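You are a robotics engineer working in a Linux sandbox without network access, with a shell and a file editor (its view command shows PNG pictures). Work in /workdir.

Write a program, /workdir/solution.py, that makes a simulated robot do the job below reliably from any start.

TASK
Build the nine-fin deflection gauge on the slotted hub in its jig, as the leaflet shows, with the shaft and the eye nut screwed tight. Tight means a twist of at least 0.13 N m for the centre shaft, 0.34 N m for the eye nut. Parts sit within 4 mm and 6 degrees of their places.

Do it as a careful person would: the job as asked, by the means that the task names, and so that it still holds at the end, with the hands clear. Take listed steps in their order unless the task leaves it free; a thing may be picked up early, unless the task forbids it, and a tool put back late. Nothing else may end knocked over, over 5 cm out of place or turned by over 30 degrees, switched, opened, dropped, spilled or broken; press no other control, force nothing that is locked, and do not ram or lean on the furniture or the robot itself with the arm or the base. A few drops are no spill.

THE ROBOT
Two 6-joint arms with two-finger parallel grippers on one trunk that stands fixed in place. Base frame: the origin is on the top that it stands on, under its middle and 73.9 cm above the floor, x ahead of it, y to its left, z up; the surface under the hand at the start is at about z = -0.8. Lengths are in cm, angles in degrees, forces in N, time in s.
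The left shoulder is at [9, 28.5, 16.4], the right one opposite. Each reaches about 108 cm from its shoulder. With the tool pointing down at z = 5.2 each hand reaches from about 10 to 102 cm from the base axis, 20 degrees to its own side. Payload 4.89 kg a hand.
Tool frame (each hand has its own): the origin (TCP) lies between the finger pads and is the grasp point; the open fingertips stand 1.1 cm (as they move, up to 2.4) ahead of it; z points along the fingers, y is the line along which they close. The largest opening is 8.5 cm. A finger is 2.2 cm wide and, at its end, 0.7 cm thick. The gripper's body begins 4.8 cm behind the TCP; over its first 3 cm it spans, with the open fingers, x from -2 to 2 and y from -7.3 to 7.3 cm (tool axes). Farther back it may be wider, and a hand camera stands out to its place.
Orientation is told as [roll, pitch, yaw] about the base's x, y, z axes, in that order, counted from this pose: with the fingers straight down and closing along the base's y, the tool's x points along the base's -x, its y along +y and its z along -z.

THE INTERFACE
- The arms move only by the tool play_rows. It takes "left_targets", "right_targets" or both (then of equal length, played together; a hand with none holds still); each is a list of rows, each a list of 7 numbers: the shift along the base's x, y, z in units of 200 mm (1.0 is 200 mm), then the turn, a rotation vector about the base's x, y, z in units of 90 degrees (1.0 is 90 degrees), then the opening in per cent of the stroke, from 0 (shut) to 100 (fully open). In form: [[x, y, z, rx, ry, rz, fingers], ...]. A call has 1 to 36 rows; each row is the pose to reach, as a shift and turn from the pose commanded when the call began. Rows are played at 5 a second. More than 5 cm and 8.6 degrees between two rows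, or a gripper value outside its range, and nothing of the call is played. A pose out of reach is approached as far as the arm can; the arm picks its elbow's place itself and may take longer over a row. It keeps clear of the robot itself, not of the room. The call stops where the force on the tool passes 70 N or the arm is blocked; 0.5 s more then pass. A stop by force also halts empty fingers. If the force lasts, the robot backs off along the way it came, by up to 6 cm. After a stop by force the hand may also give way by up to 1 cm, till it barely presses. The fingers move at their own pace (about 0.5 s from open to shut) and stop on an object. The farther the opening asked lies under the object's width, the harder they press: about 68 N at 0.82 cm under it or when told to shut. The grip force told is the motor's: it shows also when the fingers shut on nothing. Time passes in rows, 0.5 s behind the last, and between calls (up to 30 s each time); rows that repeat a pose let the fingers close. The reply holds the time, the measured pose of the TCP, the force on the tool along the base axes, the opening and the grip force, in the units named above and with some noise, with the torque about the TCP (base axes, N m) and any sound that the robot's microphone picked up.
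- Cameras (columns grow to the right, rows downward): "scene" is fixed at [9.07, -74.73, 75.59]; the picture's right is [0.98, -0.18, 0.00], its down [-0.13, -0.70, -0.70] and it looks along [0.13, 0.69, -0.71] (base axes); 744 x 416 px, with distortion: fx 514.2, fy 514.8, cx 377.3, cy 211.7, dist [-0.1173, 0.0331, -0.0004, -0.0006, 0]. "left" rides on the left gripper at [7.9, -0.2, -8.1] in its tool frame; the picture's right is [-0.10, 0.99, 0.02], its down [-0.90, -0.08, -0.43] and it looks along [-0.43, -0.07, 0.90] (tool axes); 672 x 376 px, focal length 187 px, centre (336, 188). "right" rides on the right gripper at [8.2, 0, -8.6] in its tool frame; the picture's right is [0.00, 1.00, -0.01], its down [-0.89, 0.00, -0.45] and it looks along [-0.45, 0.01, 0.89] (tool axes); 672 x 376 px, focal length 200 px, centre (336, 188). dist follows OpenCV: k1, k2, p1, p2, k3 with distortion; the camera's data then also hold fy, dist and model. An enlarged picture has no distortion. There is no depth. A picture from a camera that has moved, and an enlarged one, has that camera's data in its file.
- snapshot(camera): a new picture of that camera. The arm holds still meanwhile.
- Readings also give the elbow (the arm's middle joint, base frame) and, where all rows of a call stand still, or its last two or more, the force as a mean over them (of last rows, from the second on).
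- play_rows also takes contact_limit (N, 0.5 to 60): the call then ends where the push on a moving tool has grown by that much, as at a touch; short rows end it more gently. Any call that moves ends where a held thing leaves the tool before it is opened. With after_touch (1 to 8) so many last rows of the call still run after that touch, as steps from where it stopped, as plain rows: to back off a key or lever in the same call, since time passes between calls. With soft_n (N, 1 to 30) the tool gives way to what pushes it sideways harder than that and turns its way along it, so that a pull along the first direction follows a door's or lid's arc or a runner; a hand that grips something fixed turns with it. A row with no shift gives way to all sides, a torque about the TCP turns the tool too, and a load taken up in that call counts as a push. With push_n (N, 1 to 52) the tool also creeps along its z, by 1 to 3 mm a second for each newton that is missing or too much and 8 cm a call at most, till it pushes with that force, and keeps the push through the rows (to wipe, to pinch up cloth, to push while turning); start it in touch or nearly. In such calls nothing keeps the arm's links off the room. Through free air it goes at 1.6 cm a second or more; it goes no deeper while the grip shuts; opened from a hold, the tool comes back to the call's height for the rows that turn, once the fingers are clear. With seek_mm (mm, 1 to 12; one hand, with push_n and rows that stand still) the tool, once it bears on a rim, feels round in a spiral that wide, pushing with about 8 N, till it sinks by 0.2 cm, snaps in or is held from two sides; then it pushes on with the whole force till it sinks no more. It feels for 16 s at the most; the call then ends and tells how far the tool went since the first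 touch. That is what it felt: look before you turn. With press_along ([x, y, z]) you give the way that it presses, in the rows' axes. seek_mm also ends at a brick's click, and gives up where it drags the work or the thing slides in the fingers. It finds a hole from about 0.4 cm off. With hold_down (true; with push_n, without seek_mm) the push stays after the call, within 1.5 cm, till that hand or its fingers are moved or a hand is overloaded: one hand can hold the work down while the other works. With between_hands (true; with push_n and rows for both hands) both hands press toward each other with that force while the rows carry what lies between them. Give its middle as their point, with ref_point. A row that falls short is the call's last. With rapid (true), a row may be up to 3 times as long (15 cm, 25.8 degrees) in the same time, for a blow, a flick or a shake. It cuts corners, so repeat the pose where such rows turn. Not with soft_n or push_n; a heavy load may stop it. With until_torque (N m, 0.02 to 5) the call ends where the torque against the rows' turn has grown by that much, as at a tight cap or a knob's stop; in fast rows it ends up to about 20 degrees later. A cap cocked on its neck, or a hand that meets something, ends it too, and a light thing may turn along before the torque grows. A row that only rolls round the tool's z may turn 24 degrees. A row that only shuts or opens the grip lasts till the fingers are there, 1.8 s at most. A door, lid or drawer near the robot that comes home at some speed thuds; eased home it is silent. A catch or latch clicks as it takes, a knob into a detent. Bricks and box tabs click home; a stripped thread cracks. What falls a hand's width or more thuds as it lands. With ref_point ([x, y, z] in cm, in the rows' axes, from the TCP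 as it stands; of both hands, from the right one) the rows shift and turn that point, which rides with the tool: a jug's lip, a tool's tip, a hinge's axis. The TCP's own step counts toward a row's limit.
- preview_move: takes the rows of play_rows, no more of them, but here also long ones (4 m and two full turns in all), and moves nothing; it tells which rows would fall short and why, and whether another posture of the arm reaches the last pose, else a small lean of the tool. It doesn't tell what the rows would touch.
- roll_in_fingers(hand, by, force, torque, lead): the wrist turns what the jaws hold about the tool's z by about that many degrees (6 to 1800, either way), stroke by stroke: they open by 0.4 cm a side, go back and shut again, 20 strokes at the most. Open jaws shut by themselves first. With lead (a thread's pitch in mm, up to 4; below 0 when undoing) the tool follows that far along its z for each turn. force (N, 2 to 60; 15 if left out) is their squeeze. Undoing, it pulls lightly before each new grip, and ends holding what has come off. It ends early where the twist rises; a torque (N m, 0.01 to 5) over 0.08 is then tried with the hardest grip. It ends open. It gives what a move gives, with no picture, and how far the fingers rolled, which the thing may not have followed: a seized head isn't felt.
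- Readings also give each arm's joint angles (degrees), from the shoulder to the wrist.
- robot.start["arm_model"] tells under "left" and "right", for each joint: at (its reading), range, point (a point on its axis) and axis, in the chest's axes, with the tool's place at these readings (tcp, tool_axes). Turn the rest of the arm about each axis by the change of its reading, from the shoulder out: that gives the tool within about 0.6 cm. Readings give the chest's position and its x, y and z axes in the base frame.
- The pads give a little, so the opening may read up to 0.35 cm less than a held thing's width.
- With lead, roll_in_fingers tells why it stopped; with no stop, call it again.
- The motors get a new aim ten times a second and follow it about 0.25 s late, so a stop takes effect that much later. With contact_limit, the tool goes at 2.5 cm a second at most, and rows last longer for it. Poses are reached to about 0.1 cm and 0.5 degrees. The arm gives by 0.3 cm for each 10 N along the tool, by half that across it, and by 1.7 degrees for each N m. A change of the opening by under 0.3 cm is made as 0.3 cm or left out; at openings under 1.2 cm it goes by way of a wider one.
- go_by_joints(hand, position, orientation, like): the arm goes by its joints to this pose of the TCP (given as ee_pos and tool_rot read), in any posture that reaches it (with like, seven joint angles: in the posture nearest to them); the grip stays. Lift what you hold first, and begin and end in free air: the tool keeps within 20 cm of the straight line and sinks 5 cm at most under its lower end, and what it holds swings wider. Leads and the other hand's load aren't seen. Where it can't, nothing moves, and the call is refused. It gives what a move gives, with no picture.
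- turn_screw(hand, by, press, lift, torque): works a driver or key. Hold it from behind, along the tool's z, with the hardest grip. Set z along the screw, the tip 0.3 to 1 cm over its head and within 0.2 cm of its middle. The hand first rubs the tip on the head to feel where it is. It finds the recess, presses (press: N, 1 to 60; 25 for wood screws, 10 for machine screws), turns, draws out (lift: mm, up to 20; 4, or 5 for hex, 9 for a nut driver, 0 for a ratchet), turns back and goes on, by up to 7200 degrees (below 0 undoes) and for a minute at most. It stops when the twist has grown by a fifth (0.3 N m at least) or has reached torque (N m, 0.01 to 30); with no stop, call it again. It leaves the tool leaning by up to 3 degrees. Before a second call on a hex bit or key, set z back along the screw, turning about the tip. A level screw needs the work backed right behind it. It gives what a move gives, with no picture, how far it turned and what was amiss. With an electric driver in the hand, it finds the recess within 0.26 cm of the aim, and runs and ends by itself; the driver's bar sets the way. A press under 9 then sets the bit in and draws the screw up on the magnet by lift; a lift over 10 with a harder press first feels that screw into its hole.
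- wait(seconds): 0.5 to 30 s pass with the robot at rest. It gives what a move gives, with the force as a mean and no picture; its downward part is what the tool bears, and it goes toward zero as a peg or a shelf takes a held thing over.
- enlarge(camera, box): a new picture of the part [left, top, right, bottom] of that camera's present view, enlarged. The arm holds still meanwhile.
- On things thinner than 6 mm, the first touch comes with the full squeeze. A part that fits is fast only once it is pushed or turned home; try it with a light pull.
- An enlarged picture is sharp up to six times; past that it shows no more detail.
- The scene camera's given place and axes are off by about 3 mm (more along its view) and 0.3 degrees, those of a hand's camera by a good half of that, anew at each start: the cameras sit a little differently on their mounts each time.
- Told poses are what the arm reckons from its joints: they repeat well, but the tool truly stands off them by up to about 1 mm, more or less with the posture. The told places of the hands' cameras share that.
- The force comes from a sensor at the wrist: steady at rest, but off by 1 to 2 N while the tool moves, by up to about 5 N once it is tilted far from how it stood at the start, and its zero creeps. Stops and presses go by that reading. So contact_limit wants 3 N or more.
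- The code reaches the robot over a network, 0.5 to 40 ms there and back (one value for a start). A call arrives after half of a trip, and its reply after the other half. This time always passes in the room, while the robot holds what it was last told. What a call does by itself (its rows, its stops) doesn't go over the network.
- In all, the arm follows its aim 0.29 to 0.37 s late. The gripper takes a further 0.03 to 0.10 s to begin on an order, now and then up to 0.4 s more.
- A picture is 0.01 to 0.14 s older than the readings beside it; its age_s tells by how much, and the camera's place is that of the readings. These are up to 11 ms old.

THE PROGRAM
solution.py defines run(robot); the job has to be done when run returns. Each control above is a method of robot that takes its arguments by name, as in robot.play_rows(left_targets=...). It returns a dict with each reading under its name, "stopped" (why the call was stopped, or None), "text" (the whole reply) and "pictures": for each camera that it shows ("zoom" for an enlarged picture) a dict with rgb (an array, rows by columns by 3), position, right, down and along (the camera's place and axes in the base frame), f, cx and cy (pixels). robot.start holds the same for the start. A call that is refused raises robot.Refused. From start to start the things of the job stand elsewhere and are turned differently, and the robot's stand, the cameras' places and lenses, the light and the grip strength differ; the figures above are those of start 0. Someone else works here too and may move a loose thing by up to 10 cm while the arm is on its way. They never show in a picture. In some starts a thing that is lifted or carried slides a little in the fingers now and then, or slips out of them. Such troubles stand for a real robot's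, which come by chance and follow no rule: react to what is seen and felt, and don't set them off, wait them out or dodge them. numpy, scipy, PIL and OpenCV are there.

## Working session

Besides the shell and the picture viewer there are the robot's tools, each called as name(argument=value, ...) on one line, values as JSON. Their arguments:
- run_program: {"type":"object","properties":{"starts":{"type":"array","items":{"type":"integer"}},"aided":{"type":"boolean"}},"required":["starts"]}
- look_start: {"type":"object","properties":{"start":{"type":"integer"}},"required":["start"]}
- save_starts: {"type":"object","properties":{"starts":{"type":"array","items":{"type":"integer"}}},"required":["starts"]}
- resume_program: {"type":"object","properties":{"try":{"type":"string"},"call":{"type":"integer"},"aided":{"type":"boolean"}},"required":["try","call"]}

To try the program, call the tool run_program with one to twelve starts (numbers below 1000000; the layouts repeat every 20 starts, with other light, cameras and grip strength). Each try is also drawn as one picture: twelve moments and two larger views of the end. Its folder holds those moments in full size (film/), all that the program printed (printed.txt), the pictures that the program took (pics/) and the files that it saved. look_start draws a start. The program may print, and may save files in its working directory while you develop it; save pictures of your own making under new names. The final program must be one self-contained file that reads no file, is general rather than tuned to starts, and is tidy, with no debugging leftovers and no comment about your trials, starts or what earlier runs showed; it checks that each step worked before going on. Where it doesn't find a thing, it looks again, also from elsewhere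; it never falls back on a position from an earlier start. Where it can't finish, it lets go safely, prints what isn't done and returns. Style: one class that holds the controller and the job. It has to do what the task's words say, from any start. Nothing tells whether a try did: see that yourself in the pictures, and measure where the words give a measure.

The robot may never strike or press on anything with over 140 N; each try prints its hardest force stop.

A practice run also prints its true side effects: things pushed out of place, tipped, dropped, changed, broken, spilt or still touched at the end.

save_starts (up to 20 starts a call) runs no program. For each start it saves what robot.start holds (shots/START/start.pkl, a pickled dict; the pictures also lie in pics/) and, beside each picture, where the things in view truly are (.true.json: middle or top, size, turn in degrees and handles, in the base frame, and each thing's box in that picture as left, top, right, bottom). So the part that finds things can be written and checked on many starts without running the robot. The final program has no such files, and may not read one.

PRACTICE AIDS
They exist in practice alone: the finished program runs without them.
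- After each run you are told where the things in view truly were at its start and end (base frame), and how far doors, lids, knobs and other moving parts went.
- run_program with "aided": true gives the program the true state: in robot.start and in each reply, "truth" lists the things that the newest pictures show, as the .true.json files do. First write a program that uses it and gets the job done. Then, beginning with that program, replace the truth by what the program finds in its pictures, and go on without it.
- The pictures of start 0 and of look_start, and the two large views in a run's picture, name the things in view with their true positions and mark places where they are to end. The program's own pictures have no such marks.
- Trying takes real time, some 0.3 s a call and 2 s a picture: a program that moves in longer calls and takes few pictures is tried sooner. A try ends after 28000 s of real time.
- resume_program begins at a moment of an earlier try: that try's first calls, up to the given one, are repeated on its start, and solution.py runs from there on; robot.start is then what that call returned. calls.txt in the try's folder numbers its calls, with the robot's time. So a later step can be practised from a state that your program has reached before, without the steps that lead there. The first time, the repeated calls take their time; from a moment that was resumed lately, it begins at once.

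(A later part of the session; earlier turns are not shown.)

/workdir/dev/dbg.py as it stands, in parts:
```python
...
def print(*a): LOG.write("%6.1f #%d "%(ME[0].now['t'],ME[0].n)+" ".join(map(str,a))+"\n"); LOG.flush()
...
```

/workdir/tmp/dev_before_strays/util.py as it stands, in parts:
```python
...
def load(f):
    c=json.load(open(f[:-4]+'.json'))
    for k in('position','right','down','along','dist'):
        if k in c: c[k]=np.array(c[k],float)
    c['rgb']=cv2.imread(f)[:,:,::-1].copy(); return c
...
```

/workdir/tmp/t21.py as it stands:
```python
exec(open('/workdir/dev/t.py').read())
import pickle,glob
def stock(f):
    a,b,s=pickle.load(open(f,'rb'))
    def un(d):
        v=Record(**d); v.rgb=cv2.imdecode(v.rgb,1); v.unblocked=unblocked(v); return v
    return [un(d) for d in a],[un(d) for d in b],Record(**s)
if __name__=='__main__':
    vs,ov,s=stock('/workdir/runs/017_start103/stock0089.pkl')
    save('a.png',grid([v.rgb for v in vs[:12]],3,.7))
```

```bash
cd /workdir && sed -n 401,760p dev/p5.py
```

```text
    def plan_grasp(self, part):
        """The hand and the grasp that keep clearest of everything and differ from those that failed."""
        ways, resting = list(self.grasps_in_reach(part)), {hand: self.parked(hand) for hand in HANDS}
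        if not ways:
            self.give_up(part, 'neither hand can get at it')
        for way in ways:
            way.cost += .1 * resting[way.hand] + sum(.3 + 2 * np.exp(-difference(old, way) ** 2)
                                                     for old in self.tries_at(part) if old.hand == way.hand)
            if part.kind == 'fin' and not lies(part):
                way.cost += self.best_seat(way.hand, in_tool(part, way.p, way.R))[0]
        return min(ways, key=lambda way: way.cost)

    def shut_on(self, hand, part, width):
        """Shuts the fingers and gives the part as they hold it, if they stop at its width."""
        load = in_tool(part, *self.pose(hand))
        self.grip(hand, 0)
        if not max(width - .45, .2) < self.width(hand) < width + .3:
            self.grip(hand, max(width, self.width(hand)) + 1.5)
            raise RuntimeError("the fingers didn't close on it")
        self.gripped[hand] = self.width(hand)
        return load

    def descend(self, way):
        """Brings the open fingers down round the part; at a low part, till they touch what it lies on."""
        hand, growth = way.hand, fingertip(way.width) - fingertip(way.opening)
        self.glide(hand, way.hover - 1.5 * way.back, way.R, pace=1)
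        if flat(way.part) or lies(way.part):
            self.glide(hand, way.p + way.back, way.R, pace=.35, contact_limit=5)
            short = self.lower(hand, way.p - growth * way.back, self.force_at_rest(hand), 4, way.back)
            self.shift(hand, (max(growth, -short * (not lies(way.part))) + .01) * way.back)
        else:
            touched = self.glide(hand, way.p, way.R, pace=.35, contact_limit=5)
            short = (self.pose(hand)[0] - way.p) @ way.back
            if touched:
                self.shift(hand, (.3 + growth) * way.back)
        if short > (.5 if way.part.kind in THREADED and lies(way.part) else .35):
            raise RuntimeError('the fingers met something beside it')

    def draw_out(self, hand, back):
        """Raises a part that was lying, first moving it out from under whatever overhangs it."""
        self.shift(hand, 1.2 * back, pace=.4, contact_limit=12)
        (p, R), steps = self.pose(hand), lattice(7.5, 1.5)
        paths = np.array([steps / 3, steps / 1.5] + [steps + rise * UP for rise in (0, 1.5, 3, 4.5, 6, 8, 11, 15)])
        q = posture(hand, (p + paths).reshape(-1, 3), R)
        cost = self.crowding(hand, q, self.width(hand), load_balls(self.load[hand], 0)).reshape(len(paths), -1)
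        for step in (steps[(cost.max(0) + cost.mean(0) + norm(steps) / 20).argmin()], 2.5 * UP):
            self.shift(hand, step, pace=.5, contact_limit=12)

    def pick(self, part):
        """Looks at the part from several sides, takes it and lifts it; gives the hand that has it."""
        if len(tries := self.tries_at(part)) % 4 == 3:
            self.tried_grasps.append(tries[-1])
            self.missed_at = part.p
            self.give_up(part, "it can't be taken from there")
        way, views = self.plan_grasp(part), []
        hand, point = way.hand, middle_of(part) * LEVEL + top_of(part) * UP
        for _ in range(1 + lies(part)):
            sights = [way.R @ (self.camera[hand].eye - 8 * UP)] + [view.eye - point for view in views]
            self.stand_off(hand, point, sights, spare=part)
            views.append(self.look_at(hand, part))
        part = self.examine(part, views, 1.2)
        plan = self.plan_grasp(part)
        hand = plan.hand
        self.tried_grasps.append(plan)
        self.park(OTHER[hand])
        self.opening[hand] = plan.opening
        self.go(hand, plan.hover, plan.R)
        part = self.examine(part, views + [self.look_at(hand, part, 1.)], .36)
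        way = min(grasps(part, self.bench), key=lambda way: difference(way, plan) + way.cost / 100)
        way.hand = hand
        self.descend(way)
        self.load[hand], self.origin = self.shut_on(hand, way.part, way.width), way.part
        self.loose = [other for other in self.loose if other is not part]
        if lies(part):
            self.draw_out(hand, way.back)
        else:
            self.shift(hand, 3.5 * way.back, pace=1)
        return hand

    def plan_meeting(self, giver):
        """The giver's posture at which the other hand can best take its load by the top, and that hand's turn."""
        taker, load, options = OTHER[giver], self.load[giver], []
        spot = free_spot(load)
        for x, y, z, rise, swing in product((24, 33, 42), (-12, 0, 12), (30, 38), (25, 40, 55), (-25, 0, 25)):
            axis = unit(heading(90. * INWARD[giver] + swing) + np.tan(np.radians(rise)) * UP)
            R = frame(axis, -UP) @ frame(load.R[:, 2], UP).T
            p = (x, y, z) - R @ at(load, spot[0])
            part = thing(load.kind, p + R @ load.p, R @ load.R, load.size)
            ahead = np.cross(axis, UP) if load.kind == 'shaft' else part.R[:, 0]
            for side in (1, -1):
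                way = holding(part, spot, frame(-axis, side * ahead), axis)
                cost = z / 100 + .3 * (norm((p - self.built[0].p) * LEVEL) < 11) + .3 * (side < 0 and load.kind == 'fin')
                options.append((cost, posture(giver, p, R), posture(giver, p - 8 * R[:, 2], R),
                                posture(taker, way.p, way.R), posture(taker, way.hover, way.R)))
        cost, *postures = map(np.array, zip(*options))
        for hand, q, balls in zip((giver, giver, taker, taker), postures, (load_balls(load, 0), *[NO_BALLS] * 3)):
            cost += self.crowding(hand, q, 6, balls, beside=np.array([[0, 0, 999, 0]])) + ((q[:, 3:] / (110, 80, 300)) ** 4).sum(1)
        return postures[0][cost.argmin()], poses(taker, postures[2][cost.argmin()][None])[1][0]

    def hand_over(self, giver):
        """Passes a part that was taken lying to the other hand, which takes it by its top."""
        taker, (meeting, axes) = OTHER[giver], self.plan_meeting(giver)
        self.travel(giver, meeting)
        spot, part = free_spot(self.load[giver]), self.held(giver)
        views = [self.look_at(giver, part, 1.3)]
        part = sighted(part, views, self.pose(giver)[1], [.2, .05, .05, 2, 2, 6])
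        way = holding(part, spot, axes, -axes[:, 2])
        self.opening[taker] = way.opening + .6
        self.go(taker, way.hover, axes)
        part = sighted(part, views + [self.look_at(taker, part, 1.8)], axes, [.2, .2, .1, 2, 1, 3])
        ahead = axes[:, 0] if part.kind == 'shaft' else part.R[:, 0] * np.sign(part.R[:, 0] @ axes[:, 0])
        way = holding(part, spot, frame(-part.R[:, 2], ahead), part.R[:, 2])
        self.glide(taker, way.hover - way.back, way.R)
        if self.glide(taker, way.p, way.R, pace=.4, contact_limit=5):
            raise RuntimeError('the hands met')
        load = self.shut_on(taker, part, way.width)
        self.load[giver], self.load[taker] = None, load
        self.grip(giver, self.width(giver) + 2)
        self.shift(giver, -8 * self.pose(giver)[1][:, 2], pace=2)
        self.park(giver)
        return taker

    def realign(self, hand, seat):
        """Measures the hub, which has some play in its jig, and moves what is built and the seat with it."""
        mark = next((part for part in self.built if part.kind == 'cap'), self.built[0])
        others = [part for part in self.built if part is not mark] + [self.held(hand)]
        pieces = cut([self.look_at(hand, mark, .5)], mark, .5)
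        start = search([moved(mark, R=turn(UP, yaw)) for yaw in ((-3., 0., 3.) if mark.kind == 'hub' else (0.,))],
                       pieces, lattice(.4, .08), .08, others)
        seen = fit(start, pieces, [.3, .3, 0, 0, 0, 3 * (mark.kind == 'hub')], .2, others)
        if likeness(seen, pieces, others=others)[0] < .35:
            return seat
        R = seen.R @ mark.R.T
        *self.built, seat = (thing(part.kind, seen.p + R @ (part.p - mark.p), R @ part.R, part.size)
                             for part in self.built + [seat])
        return seat

    def lower(self, hand, goal, free, limit=7, back=UP):
        """Goes down till the load bears; tells how far short of the goal that is."""
        self.shift(hand, ((goal - self.pose(hand)[0]) @ back - .45) * back, pace=.28, contact_limit=limit)
        push = self.force_at_rest(hand) - free
        self.shift(hand, np.clip(push * (.015, .015, .03), -.3, .6))
        return (self.pose(hand)[0] - goal) @ back

    def insert(self, hand, seat, depth):
        """Lowers the held part into its seat, feeling round for it if it stops high.

        As the part may have slid in the fingers, the rim's height is then felt beside the seat.
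        """
        p, R = carrying(self.load[hand], seat)
        free, rim, lift = self.force_at_rest(hand), depth, min(depth, TAB_HEIGHT * self.size[2]) + .3
        for offset in (0, .7 * seat.R[:, 1], *sorted(lattice(.45, .2), key=norm)):
            self.glide(hand, (p + offset) * LEVEL + self.pose(hand)[0][2] * UP, R)
            short = self.lower(hand, p, free)
            if short < .25:
                return
            if short < rim - min(.45, depth / 2):
                self.lower(hand, p, free, 12)
                return
            self.shift(hand, lift * UP, pace=1)
            rim, lift = short, .25
        raise RuntimeError("it doesn't go into its seat")

    def place(self, hand, seat):
        """Sets the held part on the gauge and starts it on its thread, if it has one; gives its true seat."""
        p, R = carrying(self.load[hand], seat)
        depth = PARTS[seat.kind].depth * self.size[2]
        self.go(hand, p + (depth + 1.8 + SAG * (seat.kind in LYING)) * UP, R)
        if seat.kind != 'cap':
            seat = self.realign(hand, seat)
        self.insert(hand, seat, depth)
        if seat.kind in THREADED:
            self.roll(hand, 60, .08, seat.p, until_torque=.15)
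            seat.R = frame(UP, self.held(hand).R[:, 0])
        return seat

    def release(self, hand, spread):
        """Opens the fingers by this much and lifts them off the part."""
        top = top_of(self.held(hand)) if self.load[hand] else self.pose(hand)[0][2] + 4
        self.load[hand] = None
        self.grip(hand, self.width(hand) + spread)
        self.shift(hand, max(top + 4.5 - self.pose(hand)[0][2], 3) * UP, pace=1.5)

    def reach_over(self, spot, opening):
        """Brings the lower hand down, open, over the part that was fitted last."""
        part, hand = self.built[-1], min(HANDS, key=lambda hand: self.pose(hand)[0][2])
        way = min((holding(part, spot, frame(-UP, side * part.R[:, 0]), UP) for side in (1, -1)),
                  key=lambda way: abs(posture(hand, way.p, way.R)[5] - 20))
        self.opening[hand] = opening
        self.go(hand, way.hover, way.R)
        if self.glide(hand, way.p, way.R, pace=.4, contact_limit=6) and self.pose(hand)[0][2] > way.p[2] + .4:
            raise RuntimeError('the fingers met something beside it')
        return hand, way

    def twist(self, hand):
        return self.call('wait', seconds=.5)[hand + '_torque'][2]

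    def nip_up(self, hand, slack):
        """Turns on in small steps; tells whether the twist at rest came up to the nut's torque."""
        for _ in range(24):
            self.roll(hand, 1.5)
            if self.twist(hand) - slack > NUT_TORQUE:
                return True
        return False

    def sits(self, hand, seat):
        """Whether pictures show the part on its seat; one that they show off it counts as loose."""
        point, views = middle_of(seat) * LEVEL + top_of(seat) * UP, []
        sights = [self.pose(hand)[1] @ (self.camera[hand].eye - 14 * UP)]
        for askew in (False, False, True):
            self.stand_off(hand, point, sights + [view.eye - point for view in views])
            views.append(self.look_at(hand, seat, 1.5))
            seen, score = seen_on(seat, views, [part for part in self.built if part is not seat], askew)
            off, plain = middle_of(seen) - middle_of(seat), score > .42
            if plain and norm(off * LEVEL) < .45 and -.9 < off[2] < .6:
                return True
        self.loose += [seen] if plain else []
        return False

    def let_go(self):
        """Frees both hands: an empty one backs off, and a held part goes back where it came from."""
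        for hand in sorted(HANDS, key=lambda hand: bool(self.load[hand])):
            p, R = self.pose(hand)
            if self.load[hand]:
                home, load = self.origin, self.load[hand]
                if lies(home) and load.R[2, 2] < -.8:
                    home = self.standing_room(hand, load)
                self.park(OTHER[hand])
                p, R = carrying(load, home)
                self.go(hand, p + 6 * UP, R)
                self.glide(hand, p + 5.5 * UP, R)
                self.lower(hand, p, self.force_at_rest(hand))
                self.release(hand, 1.2)
                self.loose.append(home)
            elif p[2] < 45:
                if not self.opening[hand]:
                    self.grip(hand, self.width(hand) + .8)
                if self.crowding(hand, posture(hand, p - 6 * R[:, 2], R)[None], self.width(hand))[0] < COLLISION:
                    self.shift(hand, -6 * R[:, 2], pace=1.5)

    def standing_room(self, hand, load):
        """Where a part that is held by its top can be stood: a fin in an empty slot of a rack."""
        if load.kind == 'fin':
            homes = [thing('fin', rack.p, rack.R, rack.size) for rack in self.fixtures if rack.kind == 'rack']
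        else:
            homes = [thing(load.kind, middle_of(self.origin) * LEVEL + self.bench * UP, R, load.size)
                     for R in turn(UP, np.arange(12) * 30.)]
        p, R = map(np.array, zip(*(carrying(load, home) for home in homes)))
        return homes[self.approach_cost(hand, p, R, STANDING[load.kind][2]).argmin()]

    # ------------------------------------------------------------ the job

    def fetch(self, kind):
        """Gets one part into a hand that holds it by its top; gives that hand."""
        hand = self.pick(self.locate(kind))
        return self.hand_over(hand) if lies(self.origin) else hand

    def mount(self, kind):
        """Fetches one part and fits it; one that slips out over its seat may have fallen into it."""
        hand = self.fetch(kind)
        seat = self.best_seat(hand, self.load[hand])[1]
        try:
            seat = self.place(hand, seat)
        except RuntimeError:
            if self.load[hand] or norm((self.missed_at - middle_of(seat)) * LEVEL) > 4:
                raise
        self.missed_at = seat.p
        self.release(hand, .75 if kind == 'fin' else 1.6)
        if not self.sits(hand, seat):
            self.missed_seats.append(seat)
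            raise RuntimeError("it isn't on its seat")
        self.built.append(seat)
        self.phantoms, self.missed_at = [], None

    def tighten_shaft(self):
        """Takes the shaft by its thick part and rolls it down its thread until it is tight."""
        hand, _ = self.reach_over(((0, 0, SHAFT_HEIGHT), 6.5, 2.55), 4.5)
        for _ in range(4):
            reply = self.call('roll_in_fingers', hand=hand, by=1800, force=20, torque=SHAFT_TORQUE, lead=10 * THREAD_LEAD)
            if 'rose to the torque asked' in str(reply['stopped']):
                return self.finish_screw(hand)
        raise RuntimeError("it doesn't come tight")

    def tighten_nut(self):
        """Turns the nut down half a turn at a time, and the last of the way in small steps."""
        nut, (hand, way) = self.built[-1], self.reach_over(STANDING['nut'], 6.2)
        for _ in range(16):
            free, slack = self.force_at_rest(hand), self.now[hand + '_torque'][2]
            self.shut_on(hand, nut, way.width)
            self.shift(hand, np.clip(.012 * (self.force_at_rest(hand) - free) * LEVEL, -.2, .2))
            stroke = self.posture(hand)[5] + 90
            try:
                if self.roll(hand, stroke, stroke / 360 * THREAD_LEAD, until_torque=.15) and self.nip_up(hand, slack):
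                    break
            finally:
                nut.R = frame(UP, self.pose(hand)[1][:, 0])
            self.grip(hand, 6.2)
            if self.posture(hand)[5] < -15:
                self.roll(hand, -180)
        else:
            raise RuntimeError("it doesn't come tight")
        self.finish_screw(hand)

    def finish_screw(self, hand):
        self.release(hand, 1.6)
        self.built[-1] = moved(self.built[-1], -THREAD_TRAVEL * self.size[2] * UP)
        if not self.sits(hand, self.built[-1]):
            raise LookupError(f"the {PARTS[self.built.pop().kind].name} is tight but not down on its seat")

    def persevere(self, name, step, *arguments):
        for _ in range(ATTEMPTS):
            try:
                return step(*arguments)
            except (RuntimeError, self.robot.Refused) as trouble:
                print(f'{name}: {trouble}')
                self.free_hands()
        raise LookupError(f'the {name} failed {ATTEMPTS} times')

    def free_hands(self):
        for _ in range(3):
            try:
                return self.let_go()
            except (RuntimeError, self.robot.Refused) as trouble:
                print(f'letting go: {trouble}')
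        raise LookupError("a hand can't be freed")

    def prepare(self):
        self.make_ready()
        views = self.find_hub()
        self.fixtures = find_fixtures(views, self.built[0], self.bench)
        self.take_stock(views)
        if fins := [part for part in self.loose if part.kind == 'fin' and not lies(part)]:
            tall = stature(views, fins, self.bench)
            for part in self.built + self.loose + self.fixtures:
                part.size[2] = self.size[2] = tall
        self.map_room()

    def run(self):
        left = list(ORDER)
        try:
            self.persevere('first look', self.prepare)
            for kind in ORDER:
                self.persevere(PARTS[kind].name, self.mount, kind)
                if kind in THREADED:
                    self.persevere(PARTS[kind].name, self.tighten_shaft if kind == 'shaft' else self.tighten_nut)
                left.remove(kind)
            print('The gauge is built, with the shaft and the eye nut tight.')
        except LookupError as trouble:
            print(f'Stopped: {trouble}. Not fitted:', ', '.join(f'{left.count(kind)} {PARTS[kind].name}' for kind in dict.fromkeys(left)))
            with suppress(LookupError):
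                self.free_hands()
        for hand in HANDS:
            with suppress(RuntimeError, self.robot.Refused):
                self.park(hand)


def run(robot):
    GaugeBuilder(robot).run()
```

```bash
cd /workdir && ls runs | tail -12; for s in 412 418; do d=$(ls -d runs/031_*start$s); echo $d; grep -nE "examine|measure|isn't|stock|sight" $d/log.txt | tail -14 | cut -c1-220; done; cat dev/dbg.py | head -90
```

```text
029_start170
030_start170
031_start410
031_start411
031_start412
031_start413
031_start414
031_start415
031_start416
031_start417
031_start418
031_start419
runs/031_start412
143: 723.3 #327   measure 0.75 cap at [13.01  7.72  1.35] tilt 0.0 yaw 0
150: 763.5 #345   measure 0.66 washer at [ 31.12 -18.42  -0.43] tilt 0.0 yaw 0
152: 771.2 #348   measure 0.35 washer at [ 31.12 -18.41  -0.41] tilt 0.0 yaw 0
153: 771.2 #348 brass washer: it isn't where it seemed to be
157: 794.9 #362 stock size [0.89 0.89 0.9 ] bench -0.30 hub at [29.9  -6.18  5.44] tilt 0.0 yaw 17 arm [ 0.04 -0.01 -0.03]
161: 801.2 #364   measure 0.64 washer at [ 22.72 -17.47  -0.33] tilt 0.0 yaw 0
163: 808.9 #367   measure 0.67 washer at [ 22.74 -17.48  -0.28] tilt 0.0 yaw 0
173: 841.5 #389   measure 0.81 collar at [39.62 -2.37 -0.33] tilt 0.0 yaw 0
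175: 851.7 #392   measure 0.72 collar at [39.6  -2.32 -0.07] tilt 0.0 yaw 0
185: 889.5 #416   measure 0.56 nut at [  1.48 -24.55   0.37] tilt 107.3 yaw 119
187: 894.1 #418   measure 0.67 nut at [  1.4  -24.56   0.7 ] tilt 112.2 yaw 123
191: 914.2 #431   sight 0.46 nut at [33.08 11.63 29.63] tilt 35.6 yaw 157
192: 917.9 #433   sight 0.61 nut at [33.03 11.48 29.61] tilt 36.2 yaw 157
207:1088.0 #520    > play_rows ['stopped in row 10 (left hand): the torque grew by the amount asked; the commanded pose is now the measured one']
runs/031_start418
147: 712.1 #336   measure 0.72 cap at [55.92  5.6   1.25] tilt 0.0 yaw 0
154: 743.6 #352   measure 0.78 washer at [25.35  2.   -0.42] tilt 0.0 yaw 0
156: 751.9 #355   measure 0.77 washer at [25.42  1.98 -0.37] tilt 0.0 yaw 0
167: 788.5 #380   measure 0.82 collar at [ 43.85 -40.61  -0.38] tilt 0.0 yaw 0
169: 793.5 #382   measure 0.41 collar at [ 43.87 -40.61  -0.22] tilt 0.0 yaw 0
170: 793.5 #382 red collar: it isn't where it seemed to be
173: 828.3 #395 stock size [0.91 0.91 0.86] bench -0.44 hub at [37.76  1.5   5.05] tilt 0.0 yaw -18 arm [-0.01  0.01  0.01]
177: 831.0 #397   measure 0.83 collar at [ 49.54 -42.41  -0.43] tilt 0.0 yaw 0
179: 840.3 #400   measure 0.79 collar at [ 49.6  -42.45  -0.18] tilt 0.0 yaw 0
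189: 882.4 #425   measure 0.72 nut at [50.25 -6.94  0.49] tilt 102.8 yaw -127
191: 889.0 #427   measure 0.70 nut at [50.25 -6.95  0.47] tilt 104.1 yaw -128
195: 913.0 #441   sight 0.48 nut at [23.65 11.67 29.56] tilt 49.4 yaw 66
196: 916.5 #443   sight 0.49 nut at [23.65 11.69 29.56] tilt 49.1 yaw 66
211:1085.9 #530    > play_rows ['stopped in row 4 (left hand): the torque grew by the amount asked; the commanded pose is now the measured one']

import sys, time, pickle, os, traceback, json
np.set_printoptions(precision=2,suppress=True,linewidth=200)
LOG=open("log.txt","w"); ME=[None]
def print(*a): LOG.write("%6.1f #%d "%(ME[0].now['t'],ME[0].n)+" ".join(map(str,a))+"\n"); LOG.flush()
NAMES={'cap':'nose cap','shaft':'centre shaft','washer':'brass washer','collar':'red collar','nut':'eye nut','fin':'gauge fin','hub':'slotted hub'}
def off(part):
    T=[t for t in ME[0].now.get('truth') or [] if t['name']==NAMES[part.kind]]; m=middle_of(part)
    s='%s at %s tilt %.1f yaw %.0f'%(part.kind,m,np.degrees(np.arccos(np.clip(part.R[2,2],-1,1))),bearing(part.R[:,2 if lies(part) else 0]))
    if T: t=min(T,key=lambda t:norm(m-t['centre'])); s+=' | off %s tilt %s yaw %s'%(m-t['centre'],t.get('tilt'),t.get('yaw'))
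    return s
def draw(tag,part,pieces,others=()):
    ims=[]
    for v in pieces[-4:]:
        k=360/max(v.rgb.shape[:2]); im=cv2.resize(v.rgb,None,fx=k,fy=k,interpolation=cv2.INTER_CUBIC); im=np.clip(im*min(2.2,220/np.percentile(im,98)),0,255).astype(np.uint8)
        for u in (project(v,seen_edges(part,v,others)[0])+.5)*k-.5: cv2.circle(im,(int(round(u[0]*16)),int(round(u[1]*16))),9,(0,255,0),-1,cv2.LINE_AA,4)
        ims.append(np.pad(im,((0,362-im.shape[0]),(0,2),(0,0))))
    if ims: cv2.imwrite('o%04d_%s_%s.jpg'%(ME[0].n,tag,part.kind),np.hstack(ims)[:,:,::-1])
_fit,_like,_measure,_detect=fit,likeness,measure,likeliest; LAST=[None]
def likeness(part,pieces,shifts=np.zeros((1,3)),others=(),step=0.):
    r=_like(part,pieces,shifts,others,step); LAST[0]=(part,pieces,others,r.max()); return r
def measure(part,views,others,reach):
    r,s=_measure(part,views,others,reach); print('  measure %.2f'%s,off(r)); draw('m',r,cut(views,r,.5),others); return r,s
def likeliest(batches,count,*a):
    S=[]
    def spy():
        for b in batches: b=list(b); S.extend(b); yield b
    r=_detect(spy(),count,*a); print(' detect',S and S[0][0].kind,count,'->',len(r),'best left %.2f'%max([s for p,s in S if not overlaps(p,r)]+[0]))
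    for p in r: print('    %.2f'%[s for q,s in S if q is p][0],off(p))
    return r
def last(tag):
    p,pc,o,s=LAST[0]; print('  %s %.2f'%(tag,s),off(p)); draw(tag,p,pc,o)
_sighted=sighted
def sighted(*a): r=_sighted(*a); last('sight'); return r
class Dbg(GaugeBuilder):
    n=0
    def call(s,control,**a):
        s.n+=1
        if a.get('contact_limit')==12 and len(a.get('left_targets') or a['right_targets'])>0 and sys._getframe(2).f_code.co_name=='travel': print('  slowly',len(a.get('left_targets') or a['right_targets']))
        try: return GaugeBuilder.call(s,control,**a)
        finally:
            ex=[l[:130] for l in s.now['text'].split('\n') if not l.startswith(('left_','right_','chest','t:','left joints','right joints','taken','stops so far')) and 'as much as was asked' not in l and 'of its own' not in l]
            if ex: print('   >',control,ex)
    def place(s,hand,seat):
        k=s.load[hand].kind; s.rng=getattr(s,'rng',None) or np.random.default_rng(int(abs(s.bench)*1e6)+SEED)
        s.done=getattr(s,'done',[])
        if s.done.count(k)<DROPS.count(k) and (k!='fin' or s.rng.random()<.12*DROPS.count(k)+.1 or len(s.built)==10):
            s.done.append(k); load=s.load[hand]; depth=PARTS[k].depth*s.size[2]; p,R=carrying(load,seat)
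            q=s.route(hand,posture(hand,p+(depth+(3.5 if k in LYING else 1.8))*UP,R)); i=s.rng.integers(len(q)); j=max(i-6,0)
            if j: s.play(hand,*poses(hand,q[:j]))
            P,Rs=poses(hand,q[j:i+3]); p0,R0=s.pose(hand); w=s.width(hand)+.7
            rows=np.c_[(P-p0)/20,turn_of(Rs@R0.T)/90,np.where(np.arange(len(P))>=i-j,100*w/STROKE,0)]
            s.load[hand]=None; s.opening[hand]=w; s.call('play_rows',**{hand+'_targets':rows.tolist()}); s.missed_at=s.pose(hand)[0]
            print('DROP',k); raise RuntimeError('forced %s row %d/%d at %s'%(k,i,len(q),s.missed_at))
        return GaugeBuilder.place(s,hand,seat)
    def look_round(s,place):
        r=GaugeBuilder.look_round(s,place); print('   truth',[(t['name'],t['centre'],t.get('tilt')) for t in s.now.get('truth') or [] if t['name']==NAMES[s.kind] and (s.kind!='fin' or t.get('tilt',0)>3)]); return r
    def mount(s,kind):
        s.kind=kind
        pickle.dump({k:v for k,v in vars(s).items() if k not in('robot','now','overviews','room','searches')},open('state%04d.pkl'%s.n,'wb'))
        print('MOUNT',kind,len(s.built),'cpu %.0f'%time.process_time()); GaugeBuilder.mount(s,kind)
    def map_room(s):
        GaugeBuilder.map_room(s); np.savez_compressed('room.npz',floor=s.room.floor,distance=s.room.distance.astype(np.float16))
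    def take_stock(s,views,*a):
        def pack(v): d=dict(vars(v)); d['rgb']=cv2.imencode('.png',v.rgb)[1]; d.pop('unblocked'); d.pop('wood',0); return d
        pickle.dump(([pack(v) for v in views],[pack(v) for v in s.overviews] if len(views)>9 else [],{k:getattr(s,k) for k in('built','loose','fixtures','phantoms','size','bench')}),open('stock%04d.pkl'%s.n,'wb'))
        print('stock size',s.size,'bench %.2f'%s.bench,off(s.built[0]),'arm',s.error['left'][6:]); GaugeBuilder.take_stock(s,views,*a)
    def prepare(s): GaugeBuilder.prepare(s); print('  fixtures',[(f.kind,f.p.round(1).tolist(),round(bearing(f.R[:,0]))) for f in s.fixtures if f.kind!='rack'])
    def plan_grasp(s,part):
        w=GaugeBuilder.plan_grasp(s,part); print('  plan',w.hand,'cost %.2f'%w.cost,posture(w.hand,w.p,w.R).round(),'cam %.1f'%(w.R[:,0]@part.R[:,2 if lies(part) else 0])); return w
    def plan_meeting(s,g): r=GaugeBuilder.plan_meeting(s,g); print('  meeting',r[0]); return r
    def realign(s,hand,seat): r=GaugeBuilder.realign(s,hand,seat); last('realign'); print('   moved',r.p-seat.p,'q',s.posture(hand).round(),'held',off(s.held(hand))); return r
    def shut_on(s,hand,part,width):
        try: return GaugeBuilder.shut_on(s,hand,part,width)
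        finally: print('  shut %.2f of %.2f'%(s.width(hand),width),s.now[hand+'_contact_force'],s.now[hand+'_grasp_force'])
    def lower(s,hand,z,free,*a): r=GaugeBuilder.lower(s,hand,z,free,*a); print('  lower short %.2f'%r,'push',s.f-free); return r
    def force_at_rest(s,hand): s.g=getattr(s,'f',0); s.f=GaugeBuilder.force_at_rest(s,hand); return s.f
    def twist(s,hand): r=GaugeBuilder.twist(s,hand); print('  twist',r,'spin %.0f z %.2f'%tuple(s.posture(hand)[[5,2]]),s.now[hand+'_contact_force']); return r
    def sits(s,hand,seat): r=GaugeBuilder.sits(s,hand,seat); last('sits'); print('   sits',r,middle_of(LAST[0][0])-middle_of(seat)); return r
def run(robot):
    if RESUME and robot.start['t']>1: robot.start={**robot.start,**robot.wait(seconds=.5),'pictures':{h:robot.snapshot(camera=h)['pictures'][h] for h in HANDS}}
    b=ME[0]=Dbg(robot)
    try:
        if RESUME and robot.start['t']>1:
            d,n=RESUME; vars(b).update(pickle.load(open('/workdir/runs/%s/state%04d.pkl'%(d,n),'rb'))); z=np.load('/workdir/runs/%s/room.npz'%d); b.room=Record(floor=z['floor'],distance=z['distance'].astype(np.float32))
            for kind in ORDER[len(b.built)-1:][:STEPS]: b.persevere(PARTS[kind].name,b.mount,kind); kind in('shaft','nut') and b.persevere(kind,getattr(b,'tighten_'+kind))
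        else: b.run()
    except Exception: print(traceback.format_exc())
    print('END cpu %.0f'%time.process_time())
```

```bash
cd /workdir; ls runs/031_start410 | head -20; ls runs/031_start410/film; du -sh runs; df -h . | tail -1
```

```text
calls.txt
film
film.png
log.txt
o0100_m_shaft.jpg
o0102_m_shaft.jpg
o0108_realign_hub.jpg
o0118_sits_shaft.jpg
o0126_sits_shaft.jpg
o0128_m_fin.jpg
o0131_m_fin.jpg
o0137_realign_hub.jpg
o0149_sits_fin.jpg
o0151_m_fin.jpg
o0153_m_fin.jpg
o0160_realign_hub.jpg
o0169_sits_fin.jpg
o0172_m_fin.jpg
o0174_m_fin.jpg
o0180_realign_hub.jpg
00_0s.png
01_26s.png
02_51s.png
03_96s.png
04_158s.png
05_201s.png
06_337s.png
07_423s.png
08_537s.png
09_734s.png
10_916s.png
11_1120s.png
14G	runs
/dev/vda        252G   16G   66G  20% /
```

```bash
cd /workdir && cat tmp/rv.py; python - <<'P'
import json,glob
f=sorted(glob.glob('shots/10/pics/*scene*.true.json'))[0]
d=json.load(open(f))
d=d if isinstance(d,list) else d.get('things',d)
for t in d: print(str(t)[:200])
P
ls runs/031_start410 | grep -v jpg
```

```text
__name__='x'; exec(open('/workdir/tmp/t21.py').read()); exec(open('/workdir/tmp/t22.py').read().split('\n',1)[1])
import re,json
def pic(d,call,k):
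    d='/workdir/runs/'+d; calls=[int(l.split()[0]) for l in open(d+'/calls.txt') if 'enlarge' in l or 'snapshot' in l]
    files=sorted((f for f in glob.glob(d+'/pics/*.json') if '/000_' not in f),key=lambda f:int(os.path.basename(f).split('_')[0]))
    f=files[calls.index(call)]; q=json.load(open(f)); q['rgb']=cv2.imread(f[:-4]+'png')[:,:,::-1].copy()
    v=view_of(q,'left',AXES); v.unblocked=unblocked(v); return v
def states(d): return sorted(int(f[-8:-4]) for f in glob.glob(f'/workdir/runs/{d}/state*.pkl'))
def pic2(d,c,k,hand=None):
    v=pic(d,c,None)
    if hand is None: hand=min(HANDS,key=lambda h:abs(np.log(v.f/k.camera[h].f)*0)+norm((v.told_axes@k.camera[h].axes.T)[:,2]+UP))
    cam=k.camera[hand]; v.tool=v.told_axes@cam.axes.T; v.hand=hand; v.tcp=v.told_eye-v.tool@cam.eye+k.error[hand][6:]; remount(v,k.error[hand]); return v
{'name': 'gauge fin', 'centre': [45.3, 32.7, 6.9], 'size': [5.0, 0.5, 14.0], 'yaw': 168.0, 'tilt': 0, 'foot_top_z': [-0.1, 13.9], 'box': [325, 156, 340, 172]}
{'name': 'gauge fin', 'centre': [44.4, 28.6, 6.9], 'size': [5.0, 0.5, 14.0], 'yaw': 168.0, 'tilt': 0, 'foot_top_z': [-0.1, 13.9], 'box': [325, 161, 340, 177]}
{'name': 'gauge fin', 'centre': [43.6, 24.5, 6.9], 'size': [5.0, 0.5, 14.0], 'yaw': 168.0, 'tilt': 0, 'foot_top_z': [-0.1, 13.9], 'box': [326, 167, 341, 183]}
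{'name': 'gauge fin', 'centre': [42.7, 20.4, 6.9], 'size': [5.0, 0.5, 14.0], 'yaw': 168.0, 'tilt': 0, 'foot_top_z': [-0.1, 13.9], 'box': [326, 172, 342, 190]}
{'name': 'gauge fin', 'centre': [41.8, 16.3, 6.9], 'size': [5.0, 0.5, 14.0], 'yaw': 168.0, 'tilt': 0, 'foot_top_z': [-0.1, 13.9], 'box': [326, 178, 344, 215]}
{'name': 'gauge fin', 'centre': [47.0, -14.2, 6.9], 'size': [5.0, 0.5, 14.0], 'yaw': -175.0, 'tilt': 0, 'foot_top_z': [-0.1, 13.9], 'box': [374, 224, 393, 266]}
{'name': 'gauge fin', 'centre': [47.4, -18.4, 6.9], 'size': [5.0, 0.5, 14.0], 'yaw': -175.0, 'tilt': 0, 'foot_top_z': [-0.1, 13.9], 'box': [380, 231, 399, 275]}
{'name': 'gauge fin', 'centre': [47.7, -22.6, 6.9], 'size': [5.0, 0.5, 14.0], 'yaw': -175.0, 'tilt': 0, 'foot_top_z': [-0.1, 13.9], 'box': [387, 240, 406, 284]}
{'name': 'gauge fin', 'centre': [48.1, -26.7, 6.9], 'size': [5.0, 0.5, 14.0], 'yaw': -175.0, 'tilt': 0, 'foot_top_z': [-0.1, 13.9], 'box': [394, 248, 414, 293]}
{'name': 'nose cap', 'centre': [20.2, 16.0, 1.1], 'size': [10.9, 10.9, 4.0], 'yaw': -53.0, 'tilt': 0, 'foot_top_z': [-0.9, 3.1], 'box': [248, 219, 285, 243]}
{'name': 'brass washer', 'centre': [53.1, -2.5, -0.7], 'size': [3.4, 3.4, 0.5], 'yaw': 158.0, 'tilt': 0, 'foot_top_z': [-0.9, -0.4]}
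{'name': 'red collar', 'centre': [58.6, -8.5, -0.5], 'size': [4.0, 4.0, 0.9], 'yaw': -170.0, 'tilt': 0, 'foot_top_z': [-0.9, 0.0], 'box': [410, 247, 422, 257]}
{'name': 'centre shaft', 'centre': [27.6, -27.1, 8.5], 'size': [2.5, 2.5, 16.5], 'yaw': -5.0, 'tilt': 0, 'foot_top_z': [0.3, 16.8], 'box': [315, 257, 329, 318]}
{'name': 'eye nut', 'centre': [25.9, -15.3, 0.1], 'size': [5.0, 2.7, 5.9], 'yaw': -32.0, 'tilt': 102, 'foot_top_z': [-1.9, 2.0], 'box': [296, 275, 315, 297]}
{'name': 'alcohol spray trigger', 'centre': [57.1, 43.8, 17.2], 'handles': [[56.6, 43.3, 16.7]], 'moves': 'turns', 'axis': [0.7, -0.72, 0.0], 'pivot': [57.4, 44.1, 19.5], 'now': -0.0, 'shut_open': [0.
{'name': 'slotted hub', 'centre': [40.5, -3.2, 3.8], 'size': [10.9, 10.9, 7.4], 'yaw': -78.0, 'tilt': 0, 'foot_top_z': [0.1, 7.5], 'box': [328, 227, 368, 254]}
calls.txt
film
film.png
log.txt
pics
printed.txt
room.npz
solution.py
state0097.pkl
state0126.pkl
state0149.pkl
state0169.pkl
state0189.pkl
state0210.pkl
state0231.pkl
state0251.pkl
state0272.pkl
state0293.pkl
state0313.pkl
state0332.pkl
state0356.pkl
state0385.pkl
stock0097.pkl
```

View /workdir/runs/031_start410/film.png

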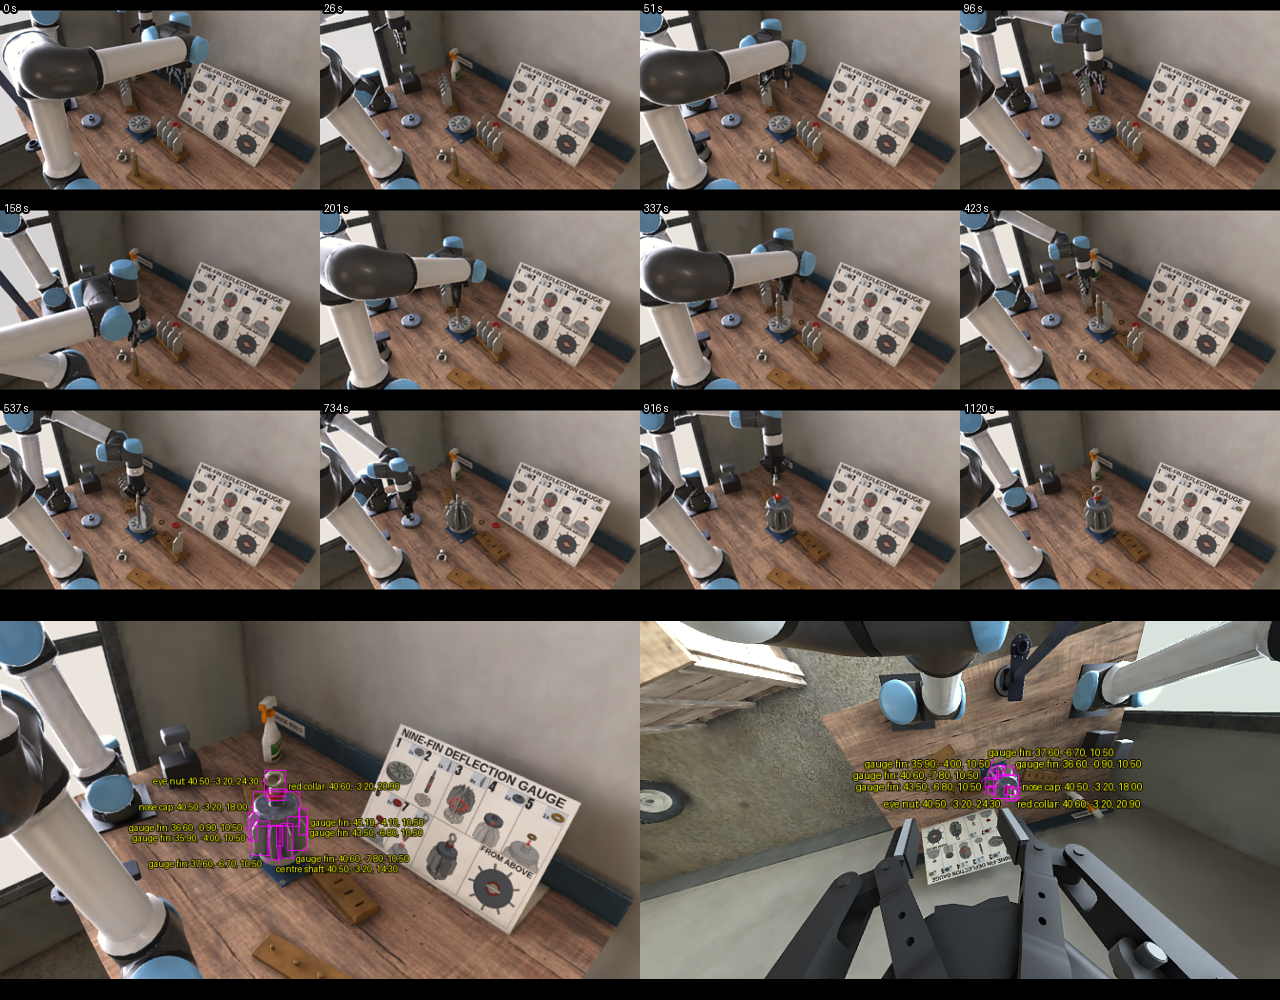

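```bash
cd /workdir && export OMP_NUM_THREADS=1 && python - <<'P'
import cv2,glob,numpy as np
ref=cv2.imread(sorted(glob.glob('runs/031_start410/film/*.png'))[-1]); print(ref.shape)
ims=[]
for d in sorted(glob.glob('runs/028_start40*')+glob.glob('runs/031_start41*')):
    im=cv2.imread(sorted(glob.glob(d+'/film/*.png'))[-1])
    im=cv2.resize(im,(400,224),interpolation=cv2.INTER_AREA); cv2.putText(im,d[-3:],(2,14),0,.5,(0,255,255)); ims.append(im)
cv2.imwrite('tmp/a.png',np.vstack([np.hstack(ims[i:i+4]) for i in range(0,20,4)]))
P
```

```text
(400, 640, 3)
```

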